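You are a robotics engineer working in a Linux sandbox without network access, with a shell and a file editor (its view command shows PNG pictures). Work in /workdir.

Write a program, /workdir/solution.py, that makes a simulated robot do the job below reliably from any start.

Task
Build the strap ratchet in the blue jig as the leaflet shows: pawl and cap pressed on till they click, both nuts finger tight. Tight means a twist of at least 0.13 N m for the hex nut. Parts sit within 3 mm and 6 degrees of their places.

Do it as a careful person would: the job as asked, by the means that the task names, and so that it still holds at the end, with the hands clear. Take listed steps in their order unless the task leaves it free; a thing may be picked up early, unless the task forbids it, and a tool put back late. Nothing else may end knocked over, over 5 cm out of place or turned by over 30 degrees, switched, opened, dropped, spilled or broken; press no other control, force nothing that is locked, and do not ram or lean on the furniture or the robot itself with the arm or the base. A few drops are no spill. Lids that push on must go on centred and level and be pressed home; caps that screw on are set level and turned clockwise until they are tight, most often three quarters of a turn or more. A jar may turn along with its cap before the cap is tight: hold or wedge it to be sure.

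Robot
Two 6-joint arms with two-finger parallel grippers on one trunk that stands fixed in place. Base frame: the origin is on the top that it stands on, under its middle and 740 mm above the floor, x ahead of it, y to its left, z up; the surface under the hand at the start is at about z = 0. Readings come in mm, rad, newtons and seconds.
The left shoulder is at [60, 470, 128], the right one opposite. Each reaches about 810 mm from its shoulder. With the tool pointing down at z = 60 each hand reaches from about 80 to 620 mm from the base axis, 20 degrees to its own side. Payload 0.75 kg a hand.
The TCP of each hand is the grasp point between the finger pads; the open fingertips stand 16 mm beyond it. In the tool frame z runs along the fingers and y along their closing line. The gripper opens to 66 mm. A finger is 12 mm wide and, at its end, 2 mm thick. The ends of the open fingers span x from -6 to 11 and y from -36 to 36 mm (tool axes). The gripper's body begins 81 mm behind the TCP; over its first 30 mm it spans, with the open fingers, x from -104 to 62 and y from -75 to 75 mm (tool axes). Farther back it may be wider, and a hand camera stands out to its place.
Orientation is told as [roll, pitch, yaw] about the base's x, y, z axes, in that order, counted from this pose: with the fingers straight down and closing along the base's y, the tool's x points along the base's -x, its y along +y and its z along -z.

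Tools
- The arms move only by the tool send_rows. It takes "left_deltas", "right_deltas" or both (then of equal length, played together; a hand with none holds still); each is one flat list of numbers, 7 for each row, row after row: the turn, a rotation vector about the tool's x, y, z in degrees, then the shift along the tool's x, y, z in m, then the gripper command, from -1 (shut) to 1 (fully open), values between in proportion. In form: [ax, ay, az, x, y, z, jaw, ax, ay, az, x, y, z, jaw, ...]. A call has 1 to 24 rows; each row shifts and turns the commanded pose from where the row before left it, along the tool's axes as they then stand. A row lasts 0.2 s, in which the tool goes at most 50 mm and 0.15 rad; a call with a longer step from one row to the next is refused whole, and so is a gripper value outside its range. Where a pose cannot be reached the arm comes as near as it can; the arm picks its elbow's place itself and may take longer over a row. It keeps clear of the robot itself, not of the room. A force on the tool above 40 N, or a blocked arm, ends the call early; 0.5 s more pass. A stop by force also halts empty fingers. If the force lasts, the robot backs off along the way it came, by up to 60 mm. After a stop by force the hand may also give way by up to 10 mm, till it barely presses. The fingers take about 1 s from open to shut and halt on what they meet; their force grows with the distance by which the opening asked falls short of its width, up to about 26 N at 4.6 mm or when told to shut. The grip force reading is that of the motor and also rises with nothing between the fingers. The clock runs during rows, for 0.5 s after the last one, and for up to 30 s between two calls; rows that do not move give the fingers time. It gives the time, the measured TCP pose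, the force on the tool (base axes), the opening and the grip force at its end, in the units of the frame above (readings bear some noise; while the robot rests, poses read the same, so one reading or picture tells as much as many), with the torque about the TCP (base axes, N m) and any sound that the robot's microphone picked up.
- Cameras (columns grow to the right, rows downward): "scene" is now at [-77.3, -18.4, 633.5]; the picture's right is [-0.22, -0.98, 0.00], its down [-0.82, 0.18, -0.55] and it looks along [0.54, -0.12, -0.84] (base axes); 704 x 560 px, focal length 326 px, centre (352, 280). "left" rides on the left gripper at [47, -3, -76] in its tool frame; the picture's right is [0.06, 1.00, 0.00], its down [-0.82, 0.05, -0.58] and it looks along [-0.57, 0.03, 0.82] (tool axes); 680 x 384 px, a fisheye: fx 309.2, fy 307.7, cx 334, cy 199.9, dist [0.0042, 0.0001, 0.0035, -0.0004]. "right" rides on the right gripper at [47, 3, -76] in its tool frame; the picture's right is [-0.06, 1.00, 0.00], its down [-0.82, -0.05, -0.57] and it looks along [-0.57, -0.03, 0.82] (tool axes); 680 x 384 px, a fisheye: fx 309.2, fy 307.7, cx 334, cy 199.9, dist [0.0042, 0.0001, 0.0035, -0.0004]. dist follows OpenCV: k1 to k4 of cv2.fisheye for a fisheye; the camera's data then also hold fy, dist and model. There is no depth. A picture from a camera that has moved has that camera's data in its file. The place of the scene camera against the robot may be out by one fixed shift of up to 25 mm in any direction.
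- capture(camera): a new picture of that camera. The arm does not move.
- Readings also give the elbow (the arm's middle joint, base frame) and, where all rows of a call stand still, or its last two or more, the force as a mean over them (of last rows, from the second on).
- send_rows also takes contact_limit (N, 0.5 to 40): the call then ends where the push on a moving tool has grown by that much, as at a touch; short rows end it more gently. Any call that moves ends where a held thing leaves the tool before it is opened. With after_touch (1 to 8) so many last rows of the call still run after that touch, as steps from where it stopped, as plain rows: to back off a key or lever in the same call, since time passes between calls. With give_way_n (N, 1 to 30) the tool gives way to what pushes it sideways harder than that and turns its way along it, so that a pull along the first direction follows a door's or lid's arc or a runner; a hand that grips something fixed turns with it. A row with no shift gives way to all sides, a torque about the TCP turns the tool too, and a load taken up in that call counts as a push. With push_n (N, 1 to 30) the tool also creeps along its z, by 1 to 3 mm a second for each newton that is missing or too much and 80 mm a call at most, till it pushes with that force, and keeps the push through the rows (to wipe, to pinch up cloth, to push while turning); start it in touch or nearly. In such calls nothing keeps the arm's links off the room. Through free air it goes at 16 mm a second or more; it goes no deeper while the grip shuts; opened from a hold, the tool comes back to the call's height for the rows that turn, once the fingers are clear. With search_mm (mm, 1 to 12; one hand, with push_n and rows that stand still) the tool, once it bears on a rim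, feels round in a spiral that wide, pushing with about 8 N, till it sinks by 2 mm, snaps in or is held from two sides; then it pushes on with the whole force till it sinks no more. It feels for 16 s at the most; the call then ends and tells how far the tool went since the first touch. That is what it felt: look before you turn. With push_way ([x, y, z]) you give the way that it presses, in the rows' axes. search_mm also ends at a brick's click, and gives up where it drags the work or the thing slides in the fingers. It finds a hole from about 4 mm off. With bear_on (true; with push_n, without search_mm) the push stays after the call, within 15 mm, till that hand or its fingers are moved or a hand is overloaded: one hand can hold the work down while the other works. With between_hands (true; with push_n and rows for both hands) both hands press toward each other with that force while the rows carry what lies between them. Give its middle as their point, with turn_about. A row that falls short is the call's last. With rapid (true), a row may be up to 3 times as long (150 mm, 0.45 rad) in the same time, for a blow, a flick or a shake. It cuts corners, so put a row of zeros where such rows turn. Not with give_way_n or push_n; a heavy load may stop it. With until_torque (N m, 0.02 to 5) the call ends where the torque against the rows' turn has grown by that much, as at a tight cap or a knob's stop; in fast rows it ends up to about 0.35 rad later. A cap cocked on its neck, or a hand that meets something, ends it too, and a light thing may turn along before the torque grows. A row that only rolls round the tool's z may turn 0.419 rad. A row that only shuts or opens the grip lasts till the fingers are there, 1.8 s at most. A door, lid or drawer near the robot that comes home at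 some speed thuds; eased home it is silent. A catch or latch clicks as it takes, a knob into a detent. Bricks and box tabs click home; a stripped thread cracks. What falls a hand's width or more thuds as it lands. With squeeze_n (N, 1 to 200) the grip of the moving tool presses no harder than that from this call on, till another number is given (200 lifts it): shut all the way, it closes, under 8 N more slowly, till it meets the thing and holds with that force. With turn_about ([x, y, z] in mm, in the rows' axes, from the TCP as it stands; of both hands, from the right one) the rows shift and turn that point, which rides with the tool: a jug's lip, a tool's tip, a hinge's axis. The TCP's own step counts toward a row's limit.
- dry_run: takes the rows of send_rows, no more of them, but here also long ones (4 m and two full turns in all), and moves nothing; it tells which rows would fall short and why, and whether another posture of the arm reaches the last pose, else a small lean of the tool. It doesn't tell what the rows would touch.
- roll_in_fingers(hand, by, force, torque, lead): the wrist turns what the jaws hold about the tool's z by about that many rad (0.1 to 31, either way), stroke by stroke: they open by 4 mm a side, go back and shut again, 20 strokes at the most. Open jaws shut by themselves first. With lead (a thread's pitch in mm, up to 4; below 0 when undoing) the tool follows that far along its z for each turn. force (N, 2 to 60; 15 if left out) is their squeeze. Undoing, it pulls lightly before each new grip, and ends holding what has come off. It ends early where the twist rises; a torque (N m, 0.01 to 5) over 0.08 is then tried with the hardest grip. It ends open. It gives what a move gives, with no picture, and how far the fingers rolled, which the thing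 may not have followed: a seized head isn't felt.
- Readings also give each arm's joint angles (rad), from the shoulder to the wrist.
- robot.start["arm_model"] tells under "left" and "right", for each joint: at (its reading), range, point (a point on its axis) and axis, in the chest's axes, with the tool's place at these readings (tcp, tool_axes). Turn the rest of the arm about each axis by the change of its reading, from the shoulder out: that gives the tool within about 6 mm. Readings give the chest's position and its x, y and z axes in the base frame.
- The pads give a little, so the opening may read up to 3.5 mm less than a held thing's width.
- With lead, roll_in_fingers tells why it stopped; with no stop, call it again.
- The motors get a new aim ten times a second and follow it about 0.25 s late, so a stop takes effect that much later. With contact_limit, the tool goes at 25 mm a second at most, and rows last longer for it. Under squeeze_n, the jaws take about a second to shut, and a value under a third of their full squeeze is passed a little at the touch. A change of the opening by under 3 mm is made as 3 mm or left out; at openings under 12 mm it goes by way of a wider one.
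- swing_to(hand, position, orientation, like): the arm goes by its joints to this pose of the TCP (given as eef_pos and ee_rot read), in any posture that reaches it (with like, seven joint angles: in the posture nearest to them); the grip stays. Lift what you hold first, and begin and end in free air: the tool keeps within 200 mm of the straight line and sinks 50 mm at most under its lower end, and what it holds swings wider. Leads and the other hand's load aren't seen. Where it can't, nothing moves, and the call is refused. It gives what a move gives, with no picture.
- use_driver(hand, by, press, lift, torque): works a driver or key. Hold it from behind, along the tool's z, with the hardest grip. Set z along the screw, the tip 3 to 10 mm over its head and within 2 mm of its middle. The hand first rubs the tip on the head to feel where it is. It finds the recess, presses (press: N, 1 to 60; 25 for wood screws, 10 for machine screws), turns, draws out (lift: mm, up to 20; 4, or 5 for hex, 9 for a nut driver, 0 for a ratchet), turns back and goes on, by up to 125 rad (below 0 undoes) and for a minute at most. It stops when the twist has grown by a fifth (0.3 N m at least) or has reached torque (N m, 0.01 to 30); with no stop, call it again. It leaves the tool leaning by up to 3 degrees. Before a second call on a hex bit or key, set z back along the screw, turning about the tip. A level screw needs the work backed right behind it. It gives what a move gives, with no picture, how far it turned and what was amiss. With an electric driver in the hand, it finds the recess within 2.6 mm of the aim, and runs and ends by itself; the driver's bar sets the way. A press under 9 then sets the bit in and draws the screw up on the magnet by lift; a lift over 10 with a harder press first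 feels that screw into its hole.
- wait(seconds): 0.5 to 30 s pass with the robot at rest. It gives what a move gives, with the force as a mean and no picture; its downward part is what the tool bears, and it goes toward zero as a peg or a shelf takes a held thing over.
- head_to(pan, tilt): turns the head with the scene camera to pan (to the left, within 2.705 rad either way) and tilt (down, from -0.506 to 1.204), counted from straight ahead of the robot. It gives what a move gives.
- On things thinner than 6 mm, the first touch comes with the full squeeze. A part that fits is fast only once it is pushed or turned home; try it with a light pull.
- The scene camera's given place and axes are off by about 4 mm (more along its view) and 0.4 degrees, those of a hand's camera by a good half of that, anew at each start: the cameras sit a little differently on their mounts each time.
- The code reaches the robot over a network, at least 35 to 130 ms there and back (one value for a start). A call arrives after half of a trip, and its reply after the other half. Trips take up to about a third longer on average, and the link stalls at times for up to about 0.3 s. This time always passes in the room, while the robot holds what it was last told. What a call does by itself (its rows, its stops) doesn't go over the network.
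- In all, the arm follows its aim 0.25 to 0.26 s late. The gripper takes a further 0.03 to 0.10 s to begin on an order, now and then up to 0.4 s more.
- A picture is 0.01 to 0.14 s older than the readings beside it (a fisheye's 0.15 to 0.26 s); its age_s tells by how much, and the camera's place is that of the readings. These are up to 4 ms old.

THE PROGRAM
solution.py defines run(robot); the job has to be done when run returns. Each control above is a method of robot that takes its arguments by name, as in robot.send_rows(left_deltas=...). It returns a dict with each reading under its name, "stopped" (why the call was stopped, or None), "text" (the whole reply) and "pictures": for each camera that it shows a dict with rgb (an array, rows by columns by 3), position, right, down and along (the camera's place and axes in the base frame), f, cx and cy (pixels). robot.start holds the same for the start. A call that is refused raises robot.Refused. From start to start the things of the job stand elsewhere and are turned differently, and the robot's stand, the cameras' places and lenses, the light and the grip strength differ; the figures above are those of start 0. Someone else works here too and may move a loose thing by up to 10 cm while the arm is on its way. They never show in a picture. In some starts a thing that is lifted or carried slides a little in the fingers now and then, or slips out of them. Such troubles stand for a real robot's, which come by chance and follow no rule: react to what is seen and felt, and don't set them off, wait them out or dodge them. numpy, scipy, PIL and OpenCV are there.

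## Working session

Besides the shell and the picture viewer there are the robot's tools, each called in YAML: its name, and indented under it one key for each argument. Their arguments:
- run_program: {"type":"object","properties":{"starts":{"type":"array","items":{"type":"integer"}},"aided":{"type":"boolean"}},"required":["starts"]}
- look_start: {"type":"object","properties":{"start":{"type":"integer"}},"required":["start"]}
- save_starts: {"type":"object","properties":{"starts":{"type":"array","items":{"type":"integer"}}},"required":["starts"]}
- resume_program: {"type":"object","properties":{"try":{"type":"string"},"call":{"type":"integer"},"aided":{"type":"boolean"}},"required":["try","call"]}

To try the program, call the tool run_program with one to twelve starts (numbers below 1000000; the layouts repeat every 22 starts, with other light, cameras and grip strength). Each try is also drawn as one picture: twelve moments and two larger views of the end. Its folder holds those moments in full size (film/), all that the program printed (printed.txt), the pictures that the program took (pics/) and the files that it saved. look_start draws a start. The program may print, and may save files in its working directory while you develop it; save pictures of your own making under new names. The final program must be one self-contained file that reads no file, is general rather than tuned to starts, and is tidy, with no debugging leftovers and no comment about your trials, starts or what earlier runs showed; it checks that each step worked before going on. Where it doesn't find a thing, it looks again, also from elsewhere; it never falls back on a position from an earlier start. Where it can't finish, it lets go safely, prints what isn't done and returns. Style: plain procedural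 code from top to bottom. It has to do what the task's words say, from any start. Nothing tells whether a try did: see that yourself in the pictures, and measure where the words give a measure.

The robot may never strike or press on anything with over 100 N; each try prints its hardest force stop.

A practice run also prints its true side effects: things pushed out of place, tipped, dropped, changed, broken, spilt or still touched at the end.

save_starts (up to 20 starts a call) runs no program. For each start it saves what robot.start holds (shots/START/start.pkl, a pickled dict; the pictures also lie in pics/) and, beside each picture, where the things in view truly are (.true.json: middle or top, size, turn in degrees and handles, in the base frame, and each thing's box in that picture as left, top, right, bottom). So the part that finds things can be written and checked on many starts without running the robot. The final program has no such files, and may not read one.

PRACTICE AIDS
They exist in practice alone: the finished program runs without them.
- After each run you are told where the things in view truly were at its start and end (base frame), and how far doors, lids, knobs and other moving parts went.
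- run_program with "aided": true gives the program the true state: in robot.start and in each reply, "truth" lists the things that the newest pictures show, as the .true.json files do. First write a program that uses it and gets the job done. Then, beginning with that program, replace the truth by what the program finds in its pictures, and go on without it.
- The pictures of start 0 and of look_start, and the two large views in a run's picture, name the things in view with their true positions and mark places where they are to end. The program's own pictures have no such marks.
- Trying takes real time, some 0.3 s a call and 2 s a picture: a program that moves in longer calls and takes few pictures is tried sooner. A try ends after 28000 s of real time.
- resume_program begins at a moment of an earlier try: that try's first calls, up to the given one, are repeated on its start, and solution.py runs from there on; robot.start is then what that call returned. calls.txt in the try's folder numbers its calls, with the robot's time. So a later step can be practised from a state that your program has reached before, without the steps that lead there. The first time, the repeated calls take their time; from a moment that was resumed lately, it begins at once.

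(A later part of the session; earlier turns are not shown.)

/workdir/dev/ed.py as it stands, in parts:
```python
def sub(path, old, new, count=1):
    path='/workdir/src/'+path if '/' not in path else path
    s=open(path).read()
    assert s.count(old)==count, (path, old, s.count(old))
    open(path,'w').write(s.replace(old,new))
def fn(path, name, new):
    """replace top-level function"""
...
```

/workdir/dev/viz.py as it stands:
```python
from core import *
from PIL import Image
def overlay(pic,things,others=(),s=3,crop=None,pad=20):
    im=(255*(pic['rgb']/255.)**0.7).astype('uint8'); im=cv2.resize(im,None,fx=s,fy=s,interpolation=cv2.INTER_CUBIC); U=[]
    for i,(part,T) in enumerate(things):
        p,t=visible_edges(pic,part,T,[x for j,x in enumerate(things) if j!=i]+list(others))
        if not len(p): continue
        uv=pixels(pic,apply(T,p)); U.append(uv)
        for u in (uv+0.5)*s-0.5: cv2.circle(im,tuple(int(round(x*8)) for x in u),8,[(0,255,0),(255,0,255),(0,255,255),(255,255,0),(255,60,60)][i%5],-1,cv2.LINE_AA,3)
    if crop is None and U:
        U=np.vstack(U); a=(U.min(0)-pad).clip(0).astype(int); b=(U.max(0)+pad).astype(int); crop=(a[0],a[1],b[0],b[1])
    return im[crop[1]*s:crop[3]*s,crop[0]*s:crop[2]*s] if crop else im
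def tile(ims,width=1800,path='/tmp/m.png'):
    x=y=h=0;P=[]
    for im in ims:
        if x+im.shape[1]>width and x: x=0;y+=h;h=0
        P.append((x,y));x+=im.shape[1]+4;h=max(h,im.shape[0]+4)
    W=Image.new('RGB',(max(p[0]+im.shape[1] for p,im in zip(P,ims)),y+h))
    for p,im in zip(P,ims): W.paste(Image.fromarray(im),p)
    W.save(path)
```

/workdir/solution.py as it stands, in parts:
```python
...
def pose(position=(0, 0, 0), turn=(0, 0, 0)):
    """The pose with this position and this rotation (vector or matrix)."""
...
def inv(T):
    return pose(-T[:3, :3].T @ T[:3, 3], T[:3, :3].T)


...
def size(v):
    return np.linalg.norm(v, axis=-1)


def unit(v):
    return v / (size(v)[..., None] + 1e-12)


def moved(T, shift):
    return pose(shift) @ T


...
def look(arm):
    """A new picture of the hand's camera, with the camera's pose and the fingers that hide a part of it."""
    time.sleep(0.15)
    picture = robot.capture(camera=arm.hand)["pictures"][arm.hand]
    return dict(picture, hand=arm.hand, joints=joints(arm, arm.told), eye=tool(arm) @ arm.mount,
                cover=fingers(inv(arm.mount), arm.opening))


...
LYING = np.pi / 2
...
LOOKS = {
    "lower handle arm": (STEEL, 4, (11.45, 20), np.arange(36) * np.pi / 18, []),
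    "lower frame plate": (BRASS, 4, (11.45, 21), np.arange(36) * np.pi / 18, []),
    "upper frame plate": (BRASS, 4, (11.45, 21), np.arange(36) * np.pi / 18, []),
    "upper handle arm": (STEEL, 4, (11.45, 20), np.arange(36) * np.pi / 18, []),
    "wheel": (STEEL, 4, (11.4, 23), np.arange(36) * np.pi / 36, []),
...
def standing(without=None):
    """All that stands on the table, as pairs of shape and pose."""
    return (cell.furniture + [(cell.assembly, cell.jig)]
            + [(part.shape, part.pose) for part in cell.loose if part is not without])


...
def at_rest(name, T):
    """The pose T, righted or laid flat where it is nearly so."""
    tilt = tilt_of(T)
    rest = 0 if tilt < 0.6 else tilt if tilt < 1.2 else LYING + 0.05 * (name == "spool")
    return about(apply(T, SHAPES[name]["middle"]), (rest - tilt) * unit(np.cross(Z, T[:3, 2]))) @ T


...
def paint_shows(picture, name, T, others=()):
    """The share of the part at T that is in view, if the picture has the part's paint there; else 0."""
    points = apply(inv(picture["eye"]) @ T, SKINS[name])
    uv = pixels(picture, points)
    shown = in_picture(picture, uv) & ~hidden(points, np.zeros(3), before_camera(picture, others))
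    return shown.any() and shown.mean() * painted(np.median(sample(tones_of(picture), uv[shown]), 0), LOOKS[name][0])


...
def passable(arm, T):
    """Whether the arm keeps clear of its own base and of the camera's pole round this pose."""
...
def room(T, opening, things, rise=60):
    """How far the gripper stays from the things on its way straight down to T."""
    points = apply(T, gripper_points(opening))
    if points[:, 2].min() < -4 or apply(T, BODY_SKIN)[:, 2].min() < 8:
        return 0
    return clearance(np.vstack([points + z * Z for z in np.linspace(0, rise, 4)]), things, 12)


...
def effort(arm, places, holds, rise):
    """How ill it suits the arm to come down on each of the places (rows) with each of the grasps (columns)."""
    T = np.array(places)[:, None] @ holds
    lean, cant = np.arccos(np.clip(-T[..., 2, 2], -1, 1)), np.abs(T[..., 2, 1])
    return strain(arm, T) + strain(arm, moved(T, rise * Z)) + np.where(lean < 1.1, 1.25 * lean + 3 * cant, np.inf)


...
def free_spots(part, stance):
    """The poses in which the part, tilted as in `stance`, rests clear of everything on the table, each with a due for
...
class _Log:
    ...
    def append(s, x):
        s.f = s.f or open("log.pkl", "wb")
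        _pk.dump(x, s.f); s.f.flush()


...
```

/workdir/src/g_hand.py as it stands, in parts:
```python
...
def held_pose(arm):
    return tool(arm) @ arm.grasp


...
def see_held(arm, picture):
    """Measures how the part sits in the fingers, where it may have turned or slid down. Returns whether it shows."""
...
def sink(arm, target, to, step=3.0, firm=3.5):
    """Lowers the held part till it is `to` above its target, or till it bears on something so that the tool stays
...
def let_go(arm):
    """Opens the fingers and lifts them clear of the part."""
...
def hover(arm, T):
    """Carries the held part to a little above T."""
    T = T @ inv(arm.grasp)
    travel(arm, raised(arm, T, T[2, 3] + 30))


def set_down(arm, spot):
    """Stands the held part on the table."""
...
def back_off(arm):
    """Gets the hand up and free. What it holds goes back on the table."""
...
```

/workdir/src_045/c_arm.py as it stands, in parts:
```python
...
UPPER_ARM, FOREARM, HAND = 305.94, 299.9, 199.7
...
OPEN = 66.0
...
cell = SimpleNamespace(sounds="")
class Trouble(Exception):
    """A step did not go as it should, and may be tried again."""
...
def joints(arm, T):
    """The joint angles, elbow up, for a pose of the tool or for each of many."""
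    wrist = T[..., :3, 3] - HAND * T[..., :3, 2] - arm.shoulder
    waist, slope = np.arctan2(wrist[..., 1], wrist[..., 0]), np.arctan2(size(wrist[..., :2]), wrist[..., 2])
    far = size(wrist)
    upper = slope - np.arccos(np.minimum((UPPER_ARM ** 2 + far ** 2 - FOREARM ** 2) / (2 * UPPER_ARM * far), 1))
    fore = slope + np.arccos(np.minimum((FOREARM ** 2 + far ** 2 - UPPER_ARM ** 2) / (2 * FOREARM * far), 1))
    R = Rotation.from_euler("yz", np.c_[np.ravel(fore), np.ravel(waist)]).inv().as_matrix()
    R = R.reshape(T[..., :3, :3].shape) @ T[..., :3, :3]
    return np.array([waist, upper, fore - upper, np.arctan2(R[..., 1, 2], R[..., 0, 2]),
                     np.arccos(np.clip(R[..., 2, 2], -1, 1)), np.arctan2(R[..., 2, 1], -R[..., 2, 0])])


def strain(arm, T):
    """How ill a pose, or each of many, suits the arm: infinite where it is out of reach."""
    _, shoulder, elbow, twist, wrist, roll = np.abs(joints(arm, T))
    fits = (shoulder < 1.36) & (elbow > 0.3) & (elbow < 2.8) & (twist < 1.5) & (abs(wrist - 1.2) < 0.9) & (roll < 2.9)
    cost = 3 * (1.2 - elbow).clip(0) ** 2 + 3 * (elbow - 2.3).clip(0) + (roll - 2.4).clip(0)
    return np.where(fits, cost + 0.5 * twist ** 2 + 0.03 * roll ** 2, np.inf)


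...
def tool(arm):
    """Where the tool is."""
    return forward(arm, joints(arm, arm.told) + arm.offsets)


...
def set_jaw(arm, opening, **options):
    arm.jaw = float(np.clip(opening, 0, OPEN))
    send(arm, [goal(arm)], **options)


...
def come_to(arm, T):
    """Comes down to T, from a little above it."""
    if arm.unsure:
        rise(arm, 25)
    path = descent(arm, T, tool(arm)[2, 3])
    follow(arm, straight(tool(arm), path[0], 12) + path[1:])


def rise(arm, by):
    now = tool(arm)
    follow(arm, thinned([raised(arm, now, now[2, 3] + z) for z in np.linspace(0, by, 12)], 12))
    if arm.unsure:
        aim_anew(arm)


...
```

```bash
cd /workdir && cat src/g_hand.py
```

```text
# ---------------------------------------------------------------- taking and setting down

def held_pose(arm):
    return tool(arm) @ arm.grasp


def see_part(picture, part):
    """Measures a loose part anew, from near. Returns whether it is there."""
    things, eye, middle, T = standing(part), picture["eye"][:3, 3], part.shape["middle"], part.pose
    for reach in (40, 10):
        guesses = [about(apply(T, middle), a * Z) @ T for a in (0, -0.07, 0.07)]
        for _, U in search(picture, shape_at(part.name, T), guesses, reach, things)[:1]:
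            ray, turned = apply(U, middle) - eye, flat(0, 0, 0, yaw_of(U @ inv(T))) @ T
            T = moved(turned, eye + ray * (middle_of(part) - eye)[2] / ray[2] - apply(turned, middle))
    T, found = fit_resting(picture, part.name, T, things)
    say("seen", part.name, "found %.2f tilt %.0f" % (found, 57.3 * tilt_of(T)), six(inv(part.pose) @ T) * DEG); keep("seen " + part.name, picture, T=T, name=part.name)  #D
    if found > 0.5:
        part.pose = T
    return found > 0.5


def see_around(picture, part):
    """Measures anew what stands next to the part."""
    for other in cell.loose:
        if other is not part and clearance(apply(part.pose, [GRASPS[part.name][0]]), [(other.shape, other.pose)], 60) < 60:
            T, found = fit_part(picture, other.name, other.pose, standing(other))
            if found > 0.7 and tilt_of(other.pose) < 0.01:
                other.pose = levelled(T)
    for k, (stand, T) in enumerate(cell.stands):
        T, _, found = measure(picture, stand, T, spread([3, 3, 2], [0.002, 0.002, 0.01]), standing(), (8, 5, 2))
        if found > 0.6:
            cell.stands[k] = stand, levelled(T)


def see_held(arm, picture):
    """Measures how the part sits in the fingers, where it may have turned or slid down. Returns whether it shows."""
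    name, part, others = arm.held.name, shape_at(arm.held.name, held_pose(arm)), [(cell.assembly, cell.jig)]
    T, pads, point = held_pose(arm), tool(arm) @ pose((PAD_X, 0, 10)), np.array(GRASPS[name][0])
    near, wide = (restate(spread(*doubt), inv(T) @ pads) for doubt in (([1.5, 0.7, 1.5], [0.02, 0.05, 0.04]),
                                                                       ([3, 1, 3], [0.08, 0.15, 0.15])))
    best = measure(picture, part, T, near, others, (8, 5, 3, 2))
    drops = np.arange(-9, part["corners"][:, 2].max() - apply(inv(T), pads[:3, 3])[2] + 8, 3)
    spins = np.arange(-9, 10) * 0.1 if name in ("pawl", "nut", "wheel", "lower handle arm") else ()
    for count in range(4):
        last, U = best, best[0]
        guesses = [pads @ pose((x, 0, z), b * Y) @ inv(pads) @ U
                   for x, z in ((0, 0), (0, -4), (0, 4), (-3, 0), (3, 0)) for b in np.arange(-3, 4) * 0.1]
        guesses += [U @ pose(-drop * Z) for drop in drops] + [U @ about(point, a * Z) for a in spins]
        if count == 1 and best[2] < 0.55:
            guesses = [pads @ pose(turn=b * Y) @ inv(pads) @ T @ pose(-drop * Z)
                       for drop in drops for b in np.arange(-12, 13) * 0.1]
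        fits = [measure(picture, part, guess, wide, others, (8, 5, 3, 2))
                for _, guess in search(picture, part, guesses, 6 * (count > 0), others)[:8]]
        best = max(fits + [last], key=lambda fit: fit[2] + (0.06 - 0.04 * (count > 0)) * (fit is last))
        if best is last and (count or best[2] > 0.55):
            break
    say("  held found %.2f" % best[2], six(inv(pads) @ best[0] @ inv(T) @ pads) * DEG, "w", arm.opening, "rounds", count); keep("hand " + arm.held.name, picture, T=best[0], name=arm.held.name, was=T)  #D
    if best[2] > 0.45:
        arm.grasp = inv(tool(arm)) @ best[0] @ pose(turn=-yaw_of(inv(T) @ best[0]) * (name == "spool") * Z)
    return best[2] > 0.45


def holds_well(arm, swing=0.3):
    """Looks whether the part still sits in the fingers much as it did."""
    before = inv(arm.grasp)
    shows = see_held(arm, look(arm))
    slide = apply(arm.grasp @ before, (PAD_X, 0, 10)) - (PAD_X, 0, 10)
    return shows and size(slide) < 9 and size(turn_of(before @ arm.grasp)[:2]) < swing


def home_in(arm, T, point):
    """Steers the tool's `point` down to where it lies at T, or till it bears on something. Returns how far above
    that it stays."""
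    for count in range(7):
        off = apply(tool(arm), point) - apply(T, point)
        say("   down", off, "lag %.1f" % lag(arm))  #D
        if off[2] < 1.2 and size(off[:2]) < 0.9 + 0.15 * count or lag(arm) > 7:
            break
        steer(arm, moved(T, max(off[2] - 5, 0) * Z), point)
    return apply(tool(arm), point)[2] - apply(T, point)[2]


def take(arm, part, G, swing):
    """Picks the part up with the grasp G, in which it may swing by so much. Returns False where a near look calls for
    another plan, or where the part slid and has been put back."""
    (point, _, width, _), before = GRASPS[part.name], part.pose
    top = apply(before, part.shape["corners"])[:, 2].max()
    picture = look_from(arm, raised(arm, before @ G, max((before @ G)[2, 3] + 55, top + 35)))
    cell.spot = middle_of(part)
    if not see_part(picture, part):
        forget(part)
        return False
    see_around(picture, part)
    T, change, arm.jaw = part.pose @ G, six(inv(before @ G) @ part.pose @ G), jaw_for(part)
    if size(change[:3]) > 15 or size(change[3:]) > 0.15 or room(T, arm.jaw, standing(part) + cell.stands) < 0.5:
        return False
    come_to(arm, moved(T, 4 * Z))
    short, arm.grasp = home_in(arm, T, np.array([PAD_X, 0, 10])), inv(G)
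    if short < 4:
        if apply(T, gripper_points(0))[:, 2].min() < 1:
            sink(arm, part.pose, -5, 2.5, 2)
            shift(arm, max(lag(arm) - 1, 0) * Z, rest=0)
        set_jaw(arm, 0)
    forget(part)
    say("closed", arm.opening, "short %.1f" % short)  #D
    if not -6 < arm.opening - width < 3.5:
        raise Trouble(f"the fingers missed the {part.name}")
    arm.grasp, arm.held, part.width = inv(tool(arm)) @ part.pose, part, arm.opening
    arm.grasp = moved(arm.grasp, -apply(arm.grasp, point)[1] * Y)
    rise(arm, 35)
    if not holds_well(arm, swing):
        say("SLID")  #D
        lay_down(arm)
    return arm.held is not None


def above(arm, target):
    """How far the held part is above its target."""
    return held_pose(arm)[2, 3] - target[2, 3]


def lead(arm, target, up):
    """One small move of the held part toward the place `up` above its target."""
    steer(arm, moved(target, up * Z) @ inv(arm.grasp), arm.grasp[:3, 3])
    status(arm, target, "   lead %.0f" % up)  #D


def sink(arm, target, to, step=3.0, firm=3.5):
    """Lowers the held part till it is `to` above its target, or till it bears on something so that the tool stays
    behind by `firm`. Returns whether it got there."""
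    free = max(lag(arm), 0)
    while above(arm, target) > to:
        before = above(arm, target)
        depth = min(step, before - to + 2)
        if not shift(arm, -depth * Z, 8):
            return False
        status(arm, target, "   sink")  #D
        if before - above(arm, target) > max(0.6 * depth, depth - 4):
            free = max(lag(arm), 0)
        elif lag(arm) - free > firm:
            return False
    return True


def let_go(arm):
    """Opens the fingers and lifts them clear of the part."""
    part, arm.held = arm.held, None
    part.pose = at_rest(part.name, held_pose(arm))
    cell.spot = middle_of(part)
    shift(arm, max(lag(arm), 0) * Z, rest=0)
    set_jaw(arm, arm.opening + 10)
    rise(arm, max(apply(part.pose, part.shape["corners"])[:, 2].max() + 30 - tool(arm)[2, 3], 45))
    return part


def hover(arm, T):
    """Carries the held part to a little above T."""
    T = T @ inv(arm.grasp)
    travel(arm, raised(arm, T, T[2, 3] + 30))


def set_down(arm, spot):
    """Stands the held part on the table."""
    hover(arm, moved(spot, 12 * Z))
    if see_held(arm, look(arm)):
        come_to(arm, moved(spot, 12 * Z) @ inv(arm.grasp))
    sink(arm, spot, -8, 4, 2.5)
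    cell.loose.append(let_go(arm))


def fetch(name, places, rise):
    """Takes a part of this name with a grasp that suits one of the places, if need be by way of the table.
    Returns the arm and the place."""
    for _ in range(9):
        find_missing()
        part, stops, (arm, G, place) = choose(name, places, rise)
        say("=====", name, "stops", stops, arm.hand, "from", middle_of(part).round(), "tilt %.0f" % (57.3 * tilt_of(part.pose)), "lean %.0f" % (180 - 57.3 * tilt_of(G)), "turn %.0f" % (57.3 * yaw_of(G @ pose(turn=DOWN))), "to", place[:3, 3].round(), joints(arm, place @ G))  #D
        cell.tried.append((arm.hand, part.pose @ G))
        if take(arm, part, G, 0.6 if stops else 0.3):
            if not stops:
                return arm, place
            set_down(arm, place)
    raise Trouble(f"the {name} cannot be taken")


def back_off(arm):
    """Gets the hand up and free. What it holds goes back on the table."""
    if not arm.held:
        set_jaw(arm, max(arm.opening + 10, 30))
    rise(arm, max(235 - tool(arm)[2, 3], 1))
    if arm.held:
        arm.held.pose, G = held_pose(arm), inv(arm.grasp)
        spots, dues = free_spots(arm.held, pose() if tilt_of(arm.held.pose) < 1.2 else at_rest(arm.held.name, arm.held.pose))
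        spots = spots[np.argsort(dues + effort(arm, spots, G[None], 25)[:, 0])[:60]]
        set_down(arm, next((spot for spot in spots if room(moved(spot @ G, 8 * Z), OPEN, standing() + cell.stands) > 3
                            and passable(arm, spot @ G)), spots[0]))


def lay_down(arm):
    """Lowers what the hand holds right where it is, and lets go of it when it rests."""
    if arm.held:
        sink(arm, pose(), 30, 20)
        sink(arm, pose(), -50, 5)
        cell.loose.append(let_go(arm))
```

```bash
cd /workdir && cat src/h_steps.py src/i_run.py src/z_dev.py trials/t16.py trials/d19.py
```

```text
# ---------------------------------------------------------------- the assembly

# The leaflet's steps: the part, the earlier step whose part it goes on (None: the jig), its place on that, the turns
# that are as good, and how far above its place it first meets its seat.
STEPS = (
    ("spool", None, flat(0, 0, 14, 0), HALF_TURNS, 9.5),
    ("lower handle arm", 0, flat(0, 0, 24, 0), (0,), 88),
    ("wheel", 0, flat(0, 0, 28, 0), HALF_TURNS, 84),
    ("lower frame plate", 0, flat(0, 0, 32, np.pi), (0,), 80),
    ("grip", 1, flat(115, 0, 28, 0), ANY_TURN, 89),
    ("sleeve", 3, flat(-100, 0, 36, 0), ANY_TURN, 72),
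    ("upper frame plate", 3, flat(0, 0, 90, np.pi), (0,), 22),
    ("wheel", 0, flat(0, 0, 94, 0), HALF_TURNS, 18),
    ("upper handle arm", 1, flat(0, 0, 98, 0), (0,), 19),
    ("cap", 0, flat(0, 0, 103.5, 0), ANY_TURN, 8.5),
    ("pawl", 6, flat(-55, 4, 94, 0.025), (0,), 10),
    ("nut", 1, flat(115, 0, 102, 0), ANY_TURN, 15),
    ("nut", 3, flat(-100, 0, 94, 0), ANY_TURN, 14),
)
# How far above its place a part may rest before it is pressed or screwed home.
PROUD = {"spool": 3.5, "grip": 4, "sleeve": 4, "cap": 4, "pawl": 4.5, "nut": 13.3}
TIP = 0.1
THREAD_PITCH, THREAD_START = 1.75, 13.0


def find_missing():
    """Looks for the parts that are still needed and whose places are not known."""
    names = [step[0] for step in STEPS[len(cell.built):]]
    for part in cell.loose:
        names.remove(part.name)
    if names:
        seek(names, cell.spot)


def seat(place, mate):
    """The place, shifted as the part that it is on has been seen to sit. A plate also turns with the one under it."""
    if mate is None:
        return place
    name, _, planned, _, _ = STEPS[mate]
    off = cell.built[mate][1] @ inv(planned)
    if name == "spool":
        return moved(place, off[:3, 3] * [1, 1, 0])
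    return levelled(off) @ place


def see_jig(picture, key, others=()):
    """The jig's pose in this picture: as it shows, and made level about the point `key` in the jig's axes. The jig is
    screwed down, so where it is mostly hidden it is taken to be where it was measured."""
    T, _, found = measure(picture, cell.assembly, cell.jig, restate(spread(1.5, 0.005), pose(key)), others, (6, 4, 2))
    T = T if found > 0.45 else cell.jig
    J = moved(levelled(T), apply(T, key) - apply(levelled(T), key))
    say("  jig found %.2f" % found, six(inv(cell.jig) @ J) * DEG); keep("jig", picture, T=T, shape=cell.assembly)  #D
    return T, J


def see_seat(arm, place, mate, entry):
    """Measures the held part and its seat in a new picture. Returns where the part belongs."""
    picture = look(arm)
    if not see_held(arm, picture):
        raise Trouble(f"the {arm.held.name} does not show in the fingers")
    held = [(arm.held.shape, held_pose(arm))]
    jig = see_jig(picture, apply(place, entry * Z), held)[1]
    if mate is not None:
        part, T = cell.built[mate]
        others = held + [(JIG, jig)] + [(other, jig @ U) for other, U in cell.built if U is not T]
        doubt = spread([0.6, 0.6, 0.3], [0.002, 0.002, 0.008])
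        fit, covariance, found = measure(picture, part, jig @ T, doubt, others, (4, 2))
        say("  mate found %.2f" % found, six(inv(jig @ T) @ fit) * DEG)  #D
        if found > 0.5:
            cell.built[mate] = part, flat(*(inv(jig) @ fit)[:2, 3], T[2, 3], yaw_of(inv(jig) @ fit))
    return jig @ seat(place, mate)


def line_up(arm, target, up):
    """Brings the held part to `up` above its target, and right over it."""
    off = six(inv(moved(target, up * Z)) @ held_pose(arm))
    if size(off[:2]) > 4.5 or size(off[3:5]) > 0.025 or not -1.5 < off[2] < 16:
        come_to(arm, moved(target, (up + 8) * Z) @ inv(arm.grasp))
        status(arm, target, "   again")  #D
    for count in range(6):
        off = six(inv(target) @ held_pose(arm))
        if off[2] < up + 1.2 and size(off[:2]) < 0.55 + 0.1 * count and abs(off[5]) < 0.015:
            break
        lead(arm, target, max(up, off[2] - 6))


def enter(arm, target, entry, feel=False):
    """Lowers the held part past the rim of its seat, feeling round where it bears on it or, with feel, all the way.
    Returns whether it is in."""
    name = arm.held.name
    inside = THREAD_START if name == "nut" else entry - (9 if "upper" in name else 3)
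    for _ in range(8):
        if above(arm, target) < inside or lag(arm) > 2.5:
            break
        if feel and above(arm, target) < entry:
            wiggle(arm, 2.0)
        lead(arm, target, above(arm, target) - 2.5)
    for radius in (2.0, 3.2, 0):
        if above(arm, target) < max(entry - 1.2, inside) and sink(arm, target, inside, 2, 2):
            return True
        if radius:
            shift(arm, min(lag(arm) - 3, 1) * Z, rest=0)
            wiggle(arm, radius)
            status(arm, target, "   wiggle")  #D
    return False


def tip_in(arm, target, entry):
    """Sets the spool's flange into its close socket: aslant, near side first. Returns whether it is in."""
    inward = unit((arm.shoulder - cell.jig[:3, 3]) * [1, 1, 0])
    aslant = about(target[:3, 3], TIP * np.cross(Z, inward)) @ target
    line_up(arm, moved(aslant, -1.5 * inward), entry + 3)
    for _ in range(4):
        if above(arm, target) > entry + 0.7 and lag(arm) < 1.5:
            lead(arm, moved(aslant, -1.5 * inward), max(above(arm, target) - 2, entry - 0.3))
    lead(arm, moved(aslant, 0.6 * inward), entry)
    if not enter(arm, moved(aslant, 0.6 * inward), entry):
        return False
    ends = [joints(arm, T) for T in (goal(arm), about(held_pose(arm)[:3, 3], -TIP * np.cross(Z, inward)) @ goal(arm))]
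    return send(arm, [forward(arm, q) for q in np.linspace(*ends, 5)])


def work_free(arm, target):
    """Takes the load off a part that has caught on its way down, turns it right, centres it and moves it round a
    little. Returns whether it has farther to go."""
    back = about(held_pose(arm)[:3, 3], yaw_of(inv(held_pose(arm)) @ target) * Z)
    move(arm, moved(back @ goal(arm), lag(arm) * Z))
    if above(arm, target) < PROUD.get(arm.held.name, 2):
        return False
    for _ in range(2):
        lead(arm, target, above(arm, target) + 1)
    shift(arm, (lag(arm) - 3) * Z)
    wiggle(arm, 2.5)
    return True


def put(arm, place, mate, entry):
    """Lowers the held part onto its seat. Where it catches, it is measured, lifted and tried again a little aside.
    Returns where the part belongs."""
    name, overhang = arm.held.name, GRASPS[arm.held.name][0][0]
    inward = unit((arm.shoulder - cell.jig[:3, 3]) * [1, 1, 0])
    T = moved(cell.jig @ seat(place, mate), (entry + 13) * Z)
    T = about(T[:3, 3], TIP * np.cross(Z, inward) * (name == "spool")) @ T
    hover(arm, T)
    if not holds_well(arm) or name == "nut" and tilt_of(arm.grasp) < np.pi - 0.09:
        raise Trouble(f"the {name} has slid in the fingers")
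    come_to(arm, T @ inv(arm.grasp))
    target = see_seat(arm, place, mate, entry)
    for attempt in range(6):
        aside = moved(target, 1.0 * (attempt > 1) * np.array([np.cos(2.2 * attempt), np.sin(2.2 * attempt), 0]))
        if name == "spool":
            entered = tip_in(arm, aside, entry)
        elif attempt and above(arm, target) < entry - 4 and tilt_of(held_pose(arm)) < 0.08:
            entered = work_free(arm, target)
        else:
            line_up(arm, aside, entry + 3)
            entered = enter(arm, aside, entry, attempt > 0) and (not overhang or holds_well(arm, 0.06))
        if entered and name != "nut" and sink(arm, target, 12, 25):
            sink(arm, target, 2.2 if name in ("cap", "pawl") else 0.3, 4, 3.5 + attempt)
        target = see_seat(arm, place, mate, max(above(arm, target), 0))
        status(arm, target, "put %d" % attempt)  #D
        off = inv(target) @ held_pose(arm)
        down = apply(off, overhang * X)[2] < PROUD.get(name, 2) + 0.35 * attempt and size(off[:2, 3]) < 4
        if down and tilt_of(off) < 0.12 and (abs(yaw_of(off)) < 0.06 or name != "pawl"):
            return target
    raise Trouble(f"the {name} does not go onto its seat")


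def see_built(picture, name, place, entry):
    """The pose in the jig's axes in which the picture shows the part on its seat, home or not; or None."""
    part = SHAPES[name]
    jig = see_jig(picture, place[:3, 3], [(part, cell.jig @ place)])[0]
    turns = np.arange(-13, 13) * 0.12 if name in ("spool", "pawl") else (0, 0.12, -0.12, 0.35, -0.35)
    guesses = [jig @ place @ pose(z * Z, a * Z) for z in np.arange(0, entry + 2, 3.0) for a in turns]
    guesses = [jig @ place] + [T for _, T in search(picture, part, guesses, 8, [(cell.assembly, jig)])[:3]]
    doubt = spread([1.2, 1.2, 2], [0.01, 0.01, 0.08])
    fits = [measure(picture, part, T, doubt, [(cell.assembly, jig)], (6, 4, 2)) for T in guesses]
    T, _, found = max(fits, key=lambda fit: fit[2] + 0.05 * (fit is fits[0]))
    say("built", name, np.array([fit[2] for fit in fits]), six(inv(jig @ place) @ T) * DEG); keep("built " + name, picture, T=T, name=name)  #D
    say("   paint", paint_shows(picture, name, T, [(cell.assembly, jig)]))  #D
    shows = found > 0.75 or found > 0.56 and paint_shows(picture, name, T, [(cell.assembly, jig)])
    return levelled(inv(jig) @ T) if shows else None


def press_home(arm, post, top):
    """Presses on the point `top` with the shut fingertips, harder and harder, till it clicks."""
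    point = np.array([PAD_X, 0, TIP_Z])
    T, arm.jaw = moved(post, top - apply(post, point)), 0
    set_jaw(arm, 0, rest=0)
    come_to(arm, moved(T, 6 * Z))
    home_in(arm, moved(T, 1.5 * Z), point)
    for force in (12, 19, 26, 30):
        if "snap" not in cell.sounds:
            down = [float(value) for value in -goal(arm)[2, :3]]
            take_in(robot.send_rows(**rows_for(arm, arm.aim, [arm.aim] * 7), push_n=force, push_way=down))
            arm.unsure = True
            say("  push", force, apply(tool(arm), point) - top, arm.force, cell.sounds)  #D
    rise(arm, 70)


def roll(arm, by, down=0.0, step=0.3, axis=0.0, **options):
    """Turns the tool clockwise, as seen from above, and lowers it meanwhile. Returns whether it got there."""
    start, shares = goal(arm), np.linspace(0, 1, int(abs(by) / step) + 2)[1:]
    return send(arm, [moved(start, -down * k * Z) @ about(axis * X, by * k * Z) for k in shares], **options)


def see_nut(arm, nut, seat_height):
    """The pose of the nut on its stud, turned as nearly like the tool as its six sides allow. Far down the thread it
    hardly shows against the steel under it, but it cannot have come off."""
    picture, yaw = look(arm), yaw_of(tool(arm) @ pose(turn=DOWN))
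    doubt = spread([1, 1, 1.5], [0.02, 0.02, 0.15])
    fits = [measure(picture, SHAPES["nut"], flat(*nut[:3, 3] + z * Z, yaw + a), doubt, [(cell.assembly, cell.jig)],
                    (7, 5, 3, 2)) for z in (0, 2) for a in (0, 0.35, -0.35)]
    T, _, found = max(fits, key=lambda fit: fit[2])
    say("   nut %.2f" % found, T[:3, 3] - nut[:3, 3], "to tool", apply(inv(tool(arm)) @ T, 6 * Z), "yaw %.0f" % (57.3 * wrap(yaw_of(T) - yaw, np.pi / 3))); keep("nut", picture, T=T, name="nut")  #D
    if found < 0.45 and nut[2, 3] > seat_height + 8:
        raise Trouble("the nut is not on its stud")
    T = T if found > 0.45 else nut
    cell.threaded = inv(cell.jig) @ T if T[2, 3] < seat_height + 8 else None
    return flat(*T[:3, 3], yaw + wrap(yaw_of(T) - yaw, np.pi / 3))


def grip_nut(arm, nut, pad):
    """Shuts the open fingers on the nut's flats, with the nut's axis `pad` beside the tool's."""
    T, point = nut @ grasp_pose((0, 0, 7), 5, 0, 0, pad), np.array([pad, 0, TIP_Z])
    off = six(inv(T) @ tool(arm))
    if size(off[:2]) > 6 or size(off[3:5]) > 0.04 or not -6 < off[2] < 3:
        come_to(arm, moved(T, 3 * Z))
    elif abs(off[5]) > 0.05:
        roll(arm, -off[5], rest=1)
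    home_in(arm, moved(T, 0.5 * Z), point)
    set_jaw(arm, 0, rest=0)
    if abs(arm.opening - 18) > 2.5:
        raise Trouble("the fingers missed the nut")


def twist(arm):
    return cell.reply[arm.hand + "_wrist_torque"][2]


def stroke(arm, nut, seat_height):
    """Turns the gripped nut as far as the wrist goes, opens the fingers and turns them back. Returns the nut's new
    pose, and whether it has run freely."""
    by, before = 2.6 - joints(arm, arm.aim)[5], joints(arm, arm.told)[5]
    end = max(nut[2, 3] - by * THREAD_PITCH / (2 * np.pi), seat_height)
    free = roll(arm, by, np.clip(apply(tool(arm), TIP_Z * Z)[2] - end - 5.5, 0, 2), until_torque=0.15)
    turned = joints(arm, arm.told)[5] - before
    nut = moved(levelled(nut), -turned * THREAD_PITCH / (2 * np.pi) * Z) @ pose(turn=-turned * Z)
    say("  stroke", free, "q5 %.2f" % joints(arm, arm.told)[5], "w", arm.opening, "tq", twist(arm), "height %.1f" % (nut[2, 3] - seat_height), "tips %.1f" % (apply(tool(arm), TIP_Z * Z) - nut[:3, 3])[2], "lag %.1f" % lag(arm))  #D
    arm.held, arm.jaw = None, 32
    shift(arm, max(lag(arm) + 5, 0) * Z, rest=3)
    roll(arm, -np.pi / 3 * np.floor((joints(arm, arm.aim)[5] + (2.7 if free else 0.5)) / (np.pi / 3)), step=0.41)
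    return see_nut(arm, nut, seat_height), free


def tighten(arm, nut):
    """Turns the seated nut in small steps till the twist has grown well over what is asked, and opens the fingers.
    Returns whether it did grow so."""
    roll(arm, 0.1)
    friction, twists = twist(arm), [0]
    grip_nut(arm, nut, PAD_X)
    while len(twists) < 22 and min(twists[-2:]) < 0.26:
        roll(arm, 0.025 if twists[-1] > 0.08 else 0.06, axis=PAD_X)
        twists.append(twist(arm) - friction)
    say("  tighten friction", friction, np.array(twists), "w", arm.opening)  #D
    set_jaw(arm, 32)
    return min(twists[-2:]) >= 0.26


def screw_on(arm, nut, seat_height):
    """Runs the nut down its stud, stroke by stroke, and tightens it. Returns its pose."""
    if arm.held:
        shift(arm, (lag(arm) - 2) * Z)
    else:
        arm.jaw, nut = 32, see_nut(arm, nut, seat_height)
        grip_nut(arm, nut, 0)
    for _ in range(16):
        nut, free = stroke(arm, nut, seat_height)
        if not free and nut[2, 3] < seat_height + 4:
            if tighten(arm, nut):
                rise(arm, 45)
                return nut
            nut = see_nut(arm, nut, seat_height)
        grip_nut(arm, nut, 0)
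    raise Trouble("the nut does not get tight")


def check_built(arm, picture, name, place, turns, entry):
    """The pose, in the jig's axes, of the part where it is seen to sit on its seat; else None."""
    T = see_built(picture, name, place, entry)
    if T is None:
        picture = look_at(apply(cell.jig @ place, SHAPES[name]["middle"]), 190, arm) or picture
        T = see_built(picture, name, place, entry)
    if T is None:
        return cell.threaded
    off = inv(place) @ T
    square = len(turns) > 2 or abs(wrap(yaw_of(off), 2 * np.pi / len(turns))) < 0.065
    if off[2, 3] < PROUD.get(name, 2) + 0.5 and (square or "snap" in cell.sounds):
        return T
    say("MISPLACED", name)  #D
    cell.loose.append(SimpleNamespace(name=name, shape=SHAPES[name], pose=cell.jig @ T))
    return None


def do_step(name, mate, place, turns, entry):
    """Works at a step of the leaflet till the part is seen to sit in its place, and is fast where it has to be.
    Returns its turn there."""
    post, troubled, cell.threaded, cell.tried = None, False, None, []
    for _ in range(14):
        try:
            for each in arms.values() if troubled else ():
                post = None if each.held else post
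                back_off(each)
            troubled = False
            if post is None:
                seated = cell.jig @ seat(place, mate)
                arm, chosen = fetch(name, [seated @ pose(turn=a * Z) for a in turns], entry + 22)
                post, cell.sounds = chosen @ inv(arm.grasp), ""
                checkpoint("held%d" % len(cell.built))  #D
                target = put(arm, place @ inv(seated) @ chosen, mate, entry)
                post = target @ inv(arm.grasp)
                if name == "nut":
                    return yaw_of(inv(cell.jig) @ screw_on(arm, held_pose(arm), target[2, 3]))
                let_go(arm)
                set_jaw(arm, OPEN, rest=0)
                picture = look(arm)
            else:
                top = apply(cell.jig @ place, SHAPES[name]["corners"])[:, 2].max()
                picture = look_from(arm, raised(arm, post, max(post[2, 3] + 45, top + 35)))
            T = check_built(arm, picture, name, seat(place, mate), turns, entry)
            if T is None:
                post = None
            elif name == "nut":
                return yaw_of(inv(cell.jig) @ screw_on(arm, cell.jig @ T, (cell.jig @ place)[2, 3]))
            elif name in ("cap", "pawl") and "snap" not in cell.sounds:
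                press_home(arm, post, apply(cell.jig @ T, 13 * Z))
            else:
                return yaw_of(T)
        except Trouble as trouble:
            say("TROUBLE", trouble)  #D
            troubled = True
    raise Trouble(f"the {name} does not get into its place")


def survey():
    """Learns the arms' offsets and finds everything on the table."""
    for arm in arms.values():
        park(arm)
    overview()
    pictures = []
    for arm in arms.values():
        use(arm)
        pictures += calibrate(arm)
    cell.furniture[-1] = LEAFLET, moved(cell.furniture[-1][1], (cell.jig - cell.jig_guess)[:3, 3] * [1, 1, 0])
    for picture in pictures:
        arm = arms[picture["hand"]]
        picture.update(eye=forward(arm, picture["joints"] + arm.offsets) @ arm.mount, cover=fingers(inv(arm.mount), OPEN))
    list_views(pictures[0])
    seek([step[0] for step in STEPS], pictures=pictures)


def run(machine):
    global robot
    robot = machine
    set_up(robot.start)
    try:
        survey()
        checkpoint("survey")  #D
        for name, mate, place, turns, entry in STEPS:
            turn = do_step(name, mate, place, turns, entry)
            cell.built.append((SHAPES[name], flat(*seat(place, mate)[:3, 3], turn)))
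            cell.assembly = joined([(JIG, np.eye(4))] + cell.built)
            checkpoint("built%d" % len(cell.built))  #D
        print("The ratchet is built.")
    except Exception as trouble:
        import traceback; print(traceback.format_exc())  #D
        print(f"Stopped: {trouble}. Not done: " + ", ".join(step[0] for step in STEPS[len(cell.built):]) + ".")
    for arm, action in product(arms.values(), (back_off, lay_down, park)):
        try:
            action(arm)
        except (Trouble, robot.Refused) as trouble:
            print(f"The {arm.hand} hand may not be clear: {trouble}.")


# ================================================================ DEV ONLY
import pickle as _pk, os as _os, time as _time
np.set_printoptions(precision=2, suppress=True, linewidth=200)
DEG = np.array([1, 1, 1, 57.3, 57.3, 57.3])


class _Log:
    f = None
    def append(s, x):
        s.f = s.f or open("log.pkl", "wb")
        _pk.dump(x, s.f); s.f.flush()


LOG = _Log()


class Logged:
    def __init__(s, r):
        s.r = r; s.start = r.start; s.Refused = r.Refused; s.n = 0; s.truth = r.start.get("truth"); s.clock = r.start["clock"]
        LOG.append(("start", {}, r.start))

    def __getattr__(s, name):
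        def call(**k):
            reply = getattr(s.r, name)(**k)
            s.n += 1
            LOG.append((name, k, {a: b for a, b in reply.items() if a != "pictures"}))
            if reply.get("truth"): s.truth = reply["truth"]
            s.clock = reply.get("clock", s.clock)
            if name != "dry_run" and (reply.get("stopped") or any("reach" in key for key in reply)):
                print("   !!", s.n, name, reply.get("stopped"), [(key, reply[key]) for key in reply if "reach" in key])
            for key in reply:
                if "sound" in key or "hear" in key: print("   SOUND", s.n, key, reply[key])
            return reply
        return call


def say(*a):
    print("[%d %.0fs]" % (robot.n, robot.clock), *a)


def status(arm, target, tag):
    say(tag, six(inv(target) @ held_pose(arm)) * DEG, "pull", (goal(arm)[:3, 3] - tool(arm)[:3, 3]).round(1))


def checkpoint(name):
    _pk.dump(dict(arms=arms, cell=cell, n=robot.n), open("ck_%s.pkl" % name, "wb"))
    say("checkpoint", name)


def restore(path):
    d = _pk.load(open(path, "rb")); arms.update(d["arms"]); cell.__dict__.update(d["cell"].__dict__); robot.n = d["n"]


def keep(tag, picture, **k):
    LOG.append(("keep", tag, dict({a: b for a, b in picture.items() if a not in ("tones", "slopes", "cover", "above")}, n=robot.n,
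                                  arms=_pk.loads(_pk.dumps(arms)), **k)))


final_run = run


def run(real):
    global robot
    import sys
    robot = Logged(real); out = sys.stdout; sys.stdout = open("log.txt", "w", buffering=1); t0 = _time.time()
    try:
        trial()
    except Exception:
        import traceback; print(traceback.format_exc())
    say("end", "wall %.0f cpu %.0f rss %d" % (_time.time() - t0, _time.process_time(), __import__("resource").getrusage(0).ru_maxrss // 1000))
    sys.stdout = out; print(open("log.txt").read()[-130:])


def trial():
    final_run(robot)


LAST = 13


def trial():
    rng = np.random.default_rng(int(abs(robot.start["left_eef_pos"][0] * 10 + robot.start["right_force"][0] * 1000)))
    real_put, done = put, set()
    DROP = [k for k in (1, 3, 4, 5, 6, 8, 9, 10, 11) if rng.random() < (0.3 if k < 4 else 0.5)]
    say("DROPS", DROP)

    def dropping_put(arm, place, mate, entry):
        k = len(cell.built)
        if k in DROP and k not in done:
            done.add(k)
            T = moved(cell.jig @ place, (entry + 40) * Z) @ inv(arm.grasp)
            path = route(arm, tool(arm), T, 200, 0)
            cut = int(rng.integers(1, 7))
            follow(arm, path[:cut], rest=0)
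            name, arm.held, arm.jaw = arm.held.name, None, OPEN
            follow(arm, path[cut:cut + 2])
            cell.spot = tool(arm)[:3, 3]
            say("DROP", name, cell.spot)
            raise Trouble("dropped")
        return real_put(arm, place, mate, entry)

    real_find = find_missing

    def telling_find():
        real_find()
        name = STEPS[len(cell.built)][0]
        if len(cell.built) in done:
            say("KNOWN", [(middle_of(p).round(), round(57.3 * tilt_of(p.pose))) for p in cell.loose if p.name == name],
                [(t["centre"], t["tilt"]) for t in robot.truth or () if name.split()[-1] in t["name"] and name.split()[0] in t["name"] and "cap" not in t["name"]])

    real_step = do_step

    def limited_step(*a):
        if len(cell.built) >= LAST:
            raise Failure("enough")
        return real_step(*a)

    globals().update(put=dropping_put, find_missing=telling_find, do_step=limited_step)
    final_run(robot)
```

```bash
cd /workdir && cat dev/t_h2.py && cat dev/ed.py && cat dev/kv.py && cat lg.sh && ls runs | tail -15 && df -h /workdir | tail -1
```

```text
from kv import *
import core
core.say=print
ims=[]
for run,ck,ns in (('046_start37',3,(290,357,359,419)),('046_start8',5,(439,499,571)),('046_start9',11,(619,679,766))):
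    d=pickle.load(open(f'/workdir/runs/{run}/ck_built{ck}.pkl','rb')); cell.__dict__.update(d['cell'].__dict__)
    for p in keeps(run):
        if p['tag']=='hint' and p['n'] in ns:
            name=p['name']; cell.loose=[q for q in cell.loose if q.name!=name]
            F=tipped_finds(p,name,p['T'])+fallen_finds(p,name,[apply(p['T'],SHAPES[name]['middle'])])
            print(run,p['n'],' '.join('%.2f/%.0f'%(f[0],57.3*tilt_of(f[2])) for f in F))
            T=max(F,key=lambda f:f[0])[2]; print('    ',apply(T,SHAPES[name]['middle']))
            uv=pixels(p,apply(inv(p['eye'])@T,SHAPES[p['name']]['middle'])); r=130 if 'plate' in p['name'] else 65
            c=(max(0,int(uv[0]-r)),max(0,int(uv[1]-r)),min(680,int(uv[0]+r)),min(384,int(uv[1]+r)))
            ims.append(ov(p,[(SHAPES[p['name']],T)],1 if r>100 else 2,c))
viz.tile(ims,1400)
def sub(path, old, new, count=1):
    path='/workdir/src/'+path if '/' not in path else path
    s=open(path).read()
    assert s.count(old)==count, (path, old, s.count(old))
    open(path,'w').write(s.replace(old,new))
def fn(path, name, new):
    """replace top-level function"""
    import re
    path='/workdir/src/'+path
    s=open(path).read()
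    m=re.search(r'^def %s\(.*?(?=^\S|\Z)'%name, s, re.S|re.M) if False else None
    i=s.index('def %s('%name); j=i+4
    m=re.search(r'\n\n+(?=\S)', s[j:])
    end=j+m.start()+1 if m else len(s)
    open(path,'w').write(s[:i]+new.strip('\n')+'\n'+s[end:] if new.strip() else s[:i]+s[end:].lstrip('\n'))
import sys,pickle,glob
sys.path.insert(0,'/workdir/dev')
import core
from core import *
import viz
np.set_printoptions(precision=2,suppress=True,linewidth=200)
DEG=np.array([1,1,1,57.3,57.3,57.3])
def rundir(n): return (glob.glob(f'/workdir/runs/{n}') or sorted(glob.glob(f'/workdir/runs/{n}*')))[-1]
def load(run):
    f=open(rundir(run)+'/log.pkl','rb'); L=[]
    while True:
        try: L.append(pickle.load(f))
        except Exception: break
    return L[0] if isinstance(L[0],list) else L
def keeps(run):
    L=load(run); out=[]
    for l in L:
        if l[0]=='keep':
            p=dict(l[2]); p['tag']=l[1]
            a=[a for a in p['arms'].values() if size((tool(a)@a.mount)[:3,3]-p['eye'][:3,3])<1]
            p['arm']=a[0] if a else None
            p['cover']=fingers(inv(a[0].mount),a[0].opening) if a else []
            out.append(p)
    return out
def ov(p,things,s=3,crop=None,pad=20,label=None):
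    im=viz.overlay(p,[(a,inv(p['eye'])@T) for a,T in things],p['cover'],s,crop,pad).copy()
    cv2.putText(im,label or f"{p.get('n')} {p.get('tag')}",(3,14),0,0.5,(255,255,0),1); return im
def raw(p,crop=(0,0,680,384),s=2): return ov(p,[],s,crop)
import json
FULL = {"spool": "slotted spool", "wheel": "toothed wheel", "grip": "handle grip", "sleeve": "spacer sleeve", "cap": "spool cap", "pawl": "locking pawl", "nut": "hex nut","board":"ratchet parts board","rest":"plate rest"}
def truth(s,name): return [t for t in json.load(open(f'/workdir/shots/{s%22}/pics/000_scene.true.json'))['things'] if t['name']==FULL.get(name,name)]
def survey(run):
    """scan pictures with the converged calibration"""
    d=pickle.load(open(rundir(run)+'/ck_cal.pkl','rb')); K=[p for p in keeps(run) if p['tag'] in('scan','sight','scene')]
    arms.update(d['arms']); cell.__dict__.update(d['cell'].__dict__); fit_arms(); out=[]
    for p in K:
        if p['tag']=='scene': cell.scene=p; continue
        if p['arm'] is None: continue
        a=arms[p['arm'].hand]; a.told=p['arm'].told; p['eye']=tool(a)@a.mount; p['cover']=fingers(inv(a.mount),66); p['hand']=a.hand; out.append(p)
    return out
def around(p,P,r=40,s=4):
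    u=pixels(p,apply(inv(p['eye']),P)).astype(int); return raw(p,(max(u[0]-r,0),max(u[1]-r,0),u[0]+r,u[1]+r),s)
def sees(p,P):
    c=apply(inv(p['eye']),np.array([P],float)); return in_picture(p,pixels(p,c),15)[0] and not hidden(c,np.zeros(3),p['cover'])[0]

def calls(run):
    """calls[n] = (name, args, reply) of call n (1-based)"""
    return [e for e in load(run) if e[0]!='keep']
#!/usr/bin/env python3
import sys,re,glob
run=sys.argv[1]; a=int(sys.argv[2]) if len(sys.argv)>2 else 0; b=int(sys.argv[3]) if len(sys.argv)>3 else 10**9; pat=sys.argv[4] if len(sys.argv)>4 else '.'
cap=int(sys.argv[5]) if len(sys.argv)>5 else 60
n=0;out=[]
for l in open(f'/workdir/runs/{run}/log.txt'):
    m=re.match(r'\[(\d+) ',l)
    if m: n=int(m.group(1))
    l=re.sub(r'np.float64\(([^)]*)\)',r'\1',l.rstrip()); l=re.sub(' +',' ',l).replace('[ ','['); l=re.sub(r'^\[(\d+) \d+s\]',r'\1',l); l=re.sub(r'(\d\.\d)\d(?=[ \]])',r'\1',l) if re.search('lead|sink|down|put|wig',l) else l
    if a<=n<=b and re.search(pat,l): out.append(l[:160])
print('\n'.join(out[:cap])+('\n... %d more'%(len(out)-cap) if len(out)>cap else ''))
045_start48
045_start49
045_start50
046_start12
046_start13
046_start14
046_start16
046_start20
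046_start3
046_start37
046_start38
046_start41
046_start50
046_start8
046_start9
/dev/vda        252G   27G   56G  33% /
```

```bash
cd /workdir && cat > /tmp/e1.py <<'EOF'
import sys
sys.path.insert(0,'/workdir/dev')
from ed import *
sub('c_arm.py', '''    upper = slope - np.arccos(np.minimum((UPPER_ARM ** 2 + far ** 2 - FOREARM ** 2) / (2 * UPPER_ARM * far), 1))
    fore = slope + np.arccos(np.minimum((FOREARM ** 2 + far ** 2 - UPPER_ARM ** 2) / (2 * FOREARM * far), 1))
''', '''    upper = slope - np.arccos(np.clip((UPPER_ARM ** 2 + far ** 2 - FOREARM ** 2) / (2 * UPPER_ARM * far), -1, 1))
    fore = slope + np.arccos(np.clip((FOREARM ** 2 + far ** 2 - UPPER_ARM ** 2) / (2 * FOREARM * far), -1, 1))
''')
sub('h_steps.py', '''    shows = found > 0.75 or found > 0.56 and paint_shows(picture, name, T, [(cell.assembly, jig)])
''', '''    if "upper" in name or "lower" in name:
        shows = found > 0.78
    else:
        shows = found > 0.75 or found > 0.56 and paint_shows(picture, name, T, [(cell.assembly, jig)])
''')
sub('h_steps.py', '''                post = None if each.held else post
                back_off(each)
''', '''                if post is not None and (each.held or size((cell.spot - post[:3, 3])[:2]) > 80):
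                    post = None
                back_off(each)
''')
sub('h_steps.py', '''                post = target @ inv(arm.grasp)
                if name == "nut":
''', '''                post, cell.spot = target @ inv(arm.grasp), tool(arm)[:3, 3]
                if name == "nut":
''')
fn('g_hand.py', 'set_down', '''def set_down(arm, spot):
    """Stands the held part on the table."""
    hover(arm, moved(spot, 12 * Z))
    if see_held(arm, look(arm)):
        T = moved(spot, 12 * Z) @ inv(arm.grasp)
        if strain(arm, T) == np.inf or not room(moved(T, -4 * Z), arm.opening, []):
            raise Trouble(f"the {arm.held.name} has turned in the fingers")
        come_to(arm, T)
    sink(arm, spot, -8, 4, 2.5)
    cell.loose.append(let_go(arm))
''')
fn('g_hand.py', 'back_off', '''def back_off(arm):
    """Gets the hand up and free. What it holds goes back on the table: upright, else lying, else as it hangs."""
    if not arm.held:
        set_jaw(arm, max(arm.opening + 10, 30))
    rise(arm, max(235 - tool(arm)[2, 3], 1))
    if arm.held:
        part, G = arm.held, inv(arm.grasp)
        part.pose, across = held_pose(arm), unit(G[:3, 1] * [1, 1, 0])
        lying = [at_rest(part.name, pose(turn=k * LYING * across)) for k in (1, -1) if LOOKS[part.name][4]]
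        for stance in [pose()] + lying + [part.pose]:
            spots, dues = free_spots(part, stance)
            dues += effort(arm, spots, G[None], 25)[:, 0]
            for k in np.argsort(dues)[:min(np.isfinite(dues).sum(), 60)]:
                if room(moved(spots[k] @ G, 8 * Z), OPEN, standing() + cell.stands) > 3 and passable(arm, spots[k] @ G):
                    return set_down(arm, spots[k])
        set_down(arm, spots[dues.argmin()])
''')
EOF
python3 /tmp/e1.py && ./mk.sh /workdir/trials/d19.py && python3 dev/names.py solution.py; cat dev/stat6.py | head -40
```

```text
unused ['_os', 'restore']
import glob,re,sys,collections
P=collections.defaultdict(list); A=collections.defaultdict(list)
for d in sorted(glob.glob('/workdir/runs/04[1-9]_*')+glob.glob('/workdir/runs/05*')):
    try: L=open(d+'/log.txt').read().split('\n')
    except: continue
    for i,l in enumerate(L):
        if re.search(r'\] built ',l):
            v=re.findall(r'\[([^\]]*)\]',l); f=max(map(float,v[1].split())); n=l.split('built ')[1].split(' [')[0]
            prev=next((m for m in L[i::-1] if re.search(r'TROUBLE|put \d|push',m)),'')
            (A if 'TROUBLE' in prev and ('dropped' in prev or 'slipped' in prev) else P)[n].append(f)
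for n in P: print(n,len(P[n]),'present low',sorted(P[n])[:7],'| absent',len(A[n]),sorted(A[n])[-4:])
```

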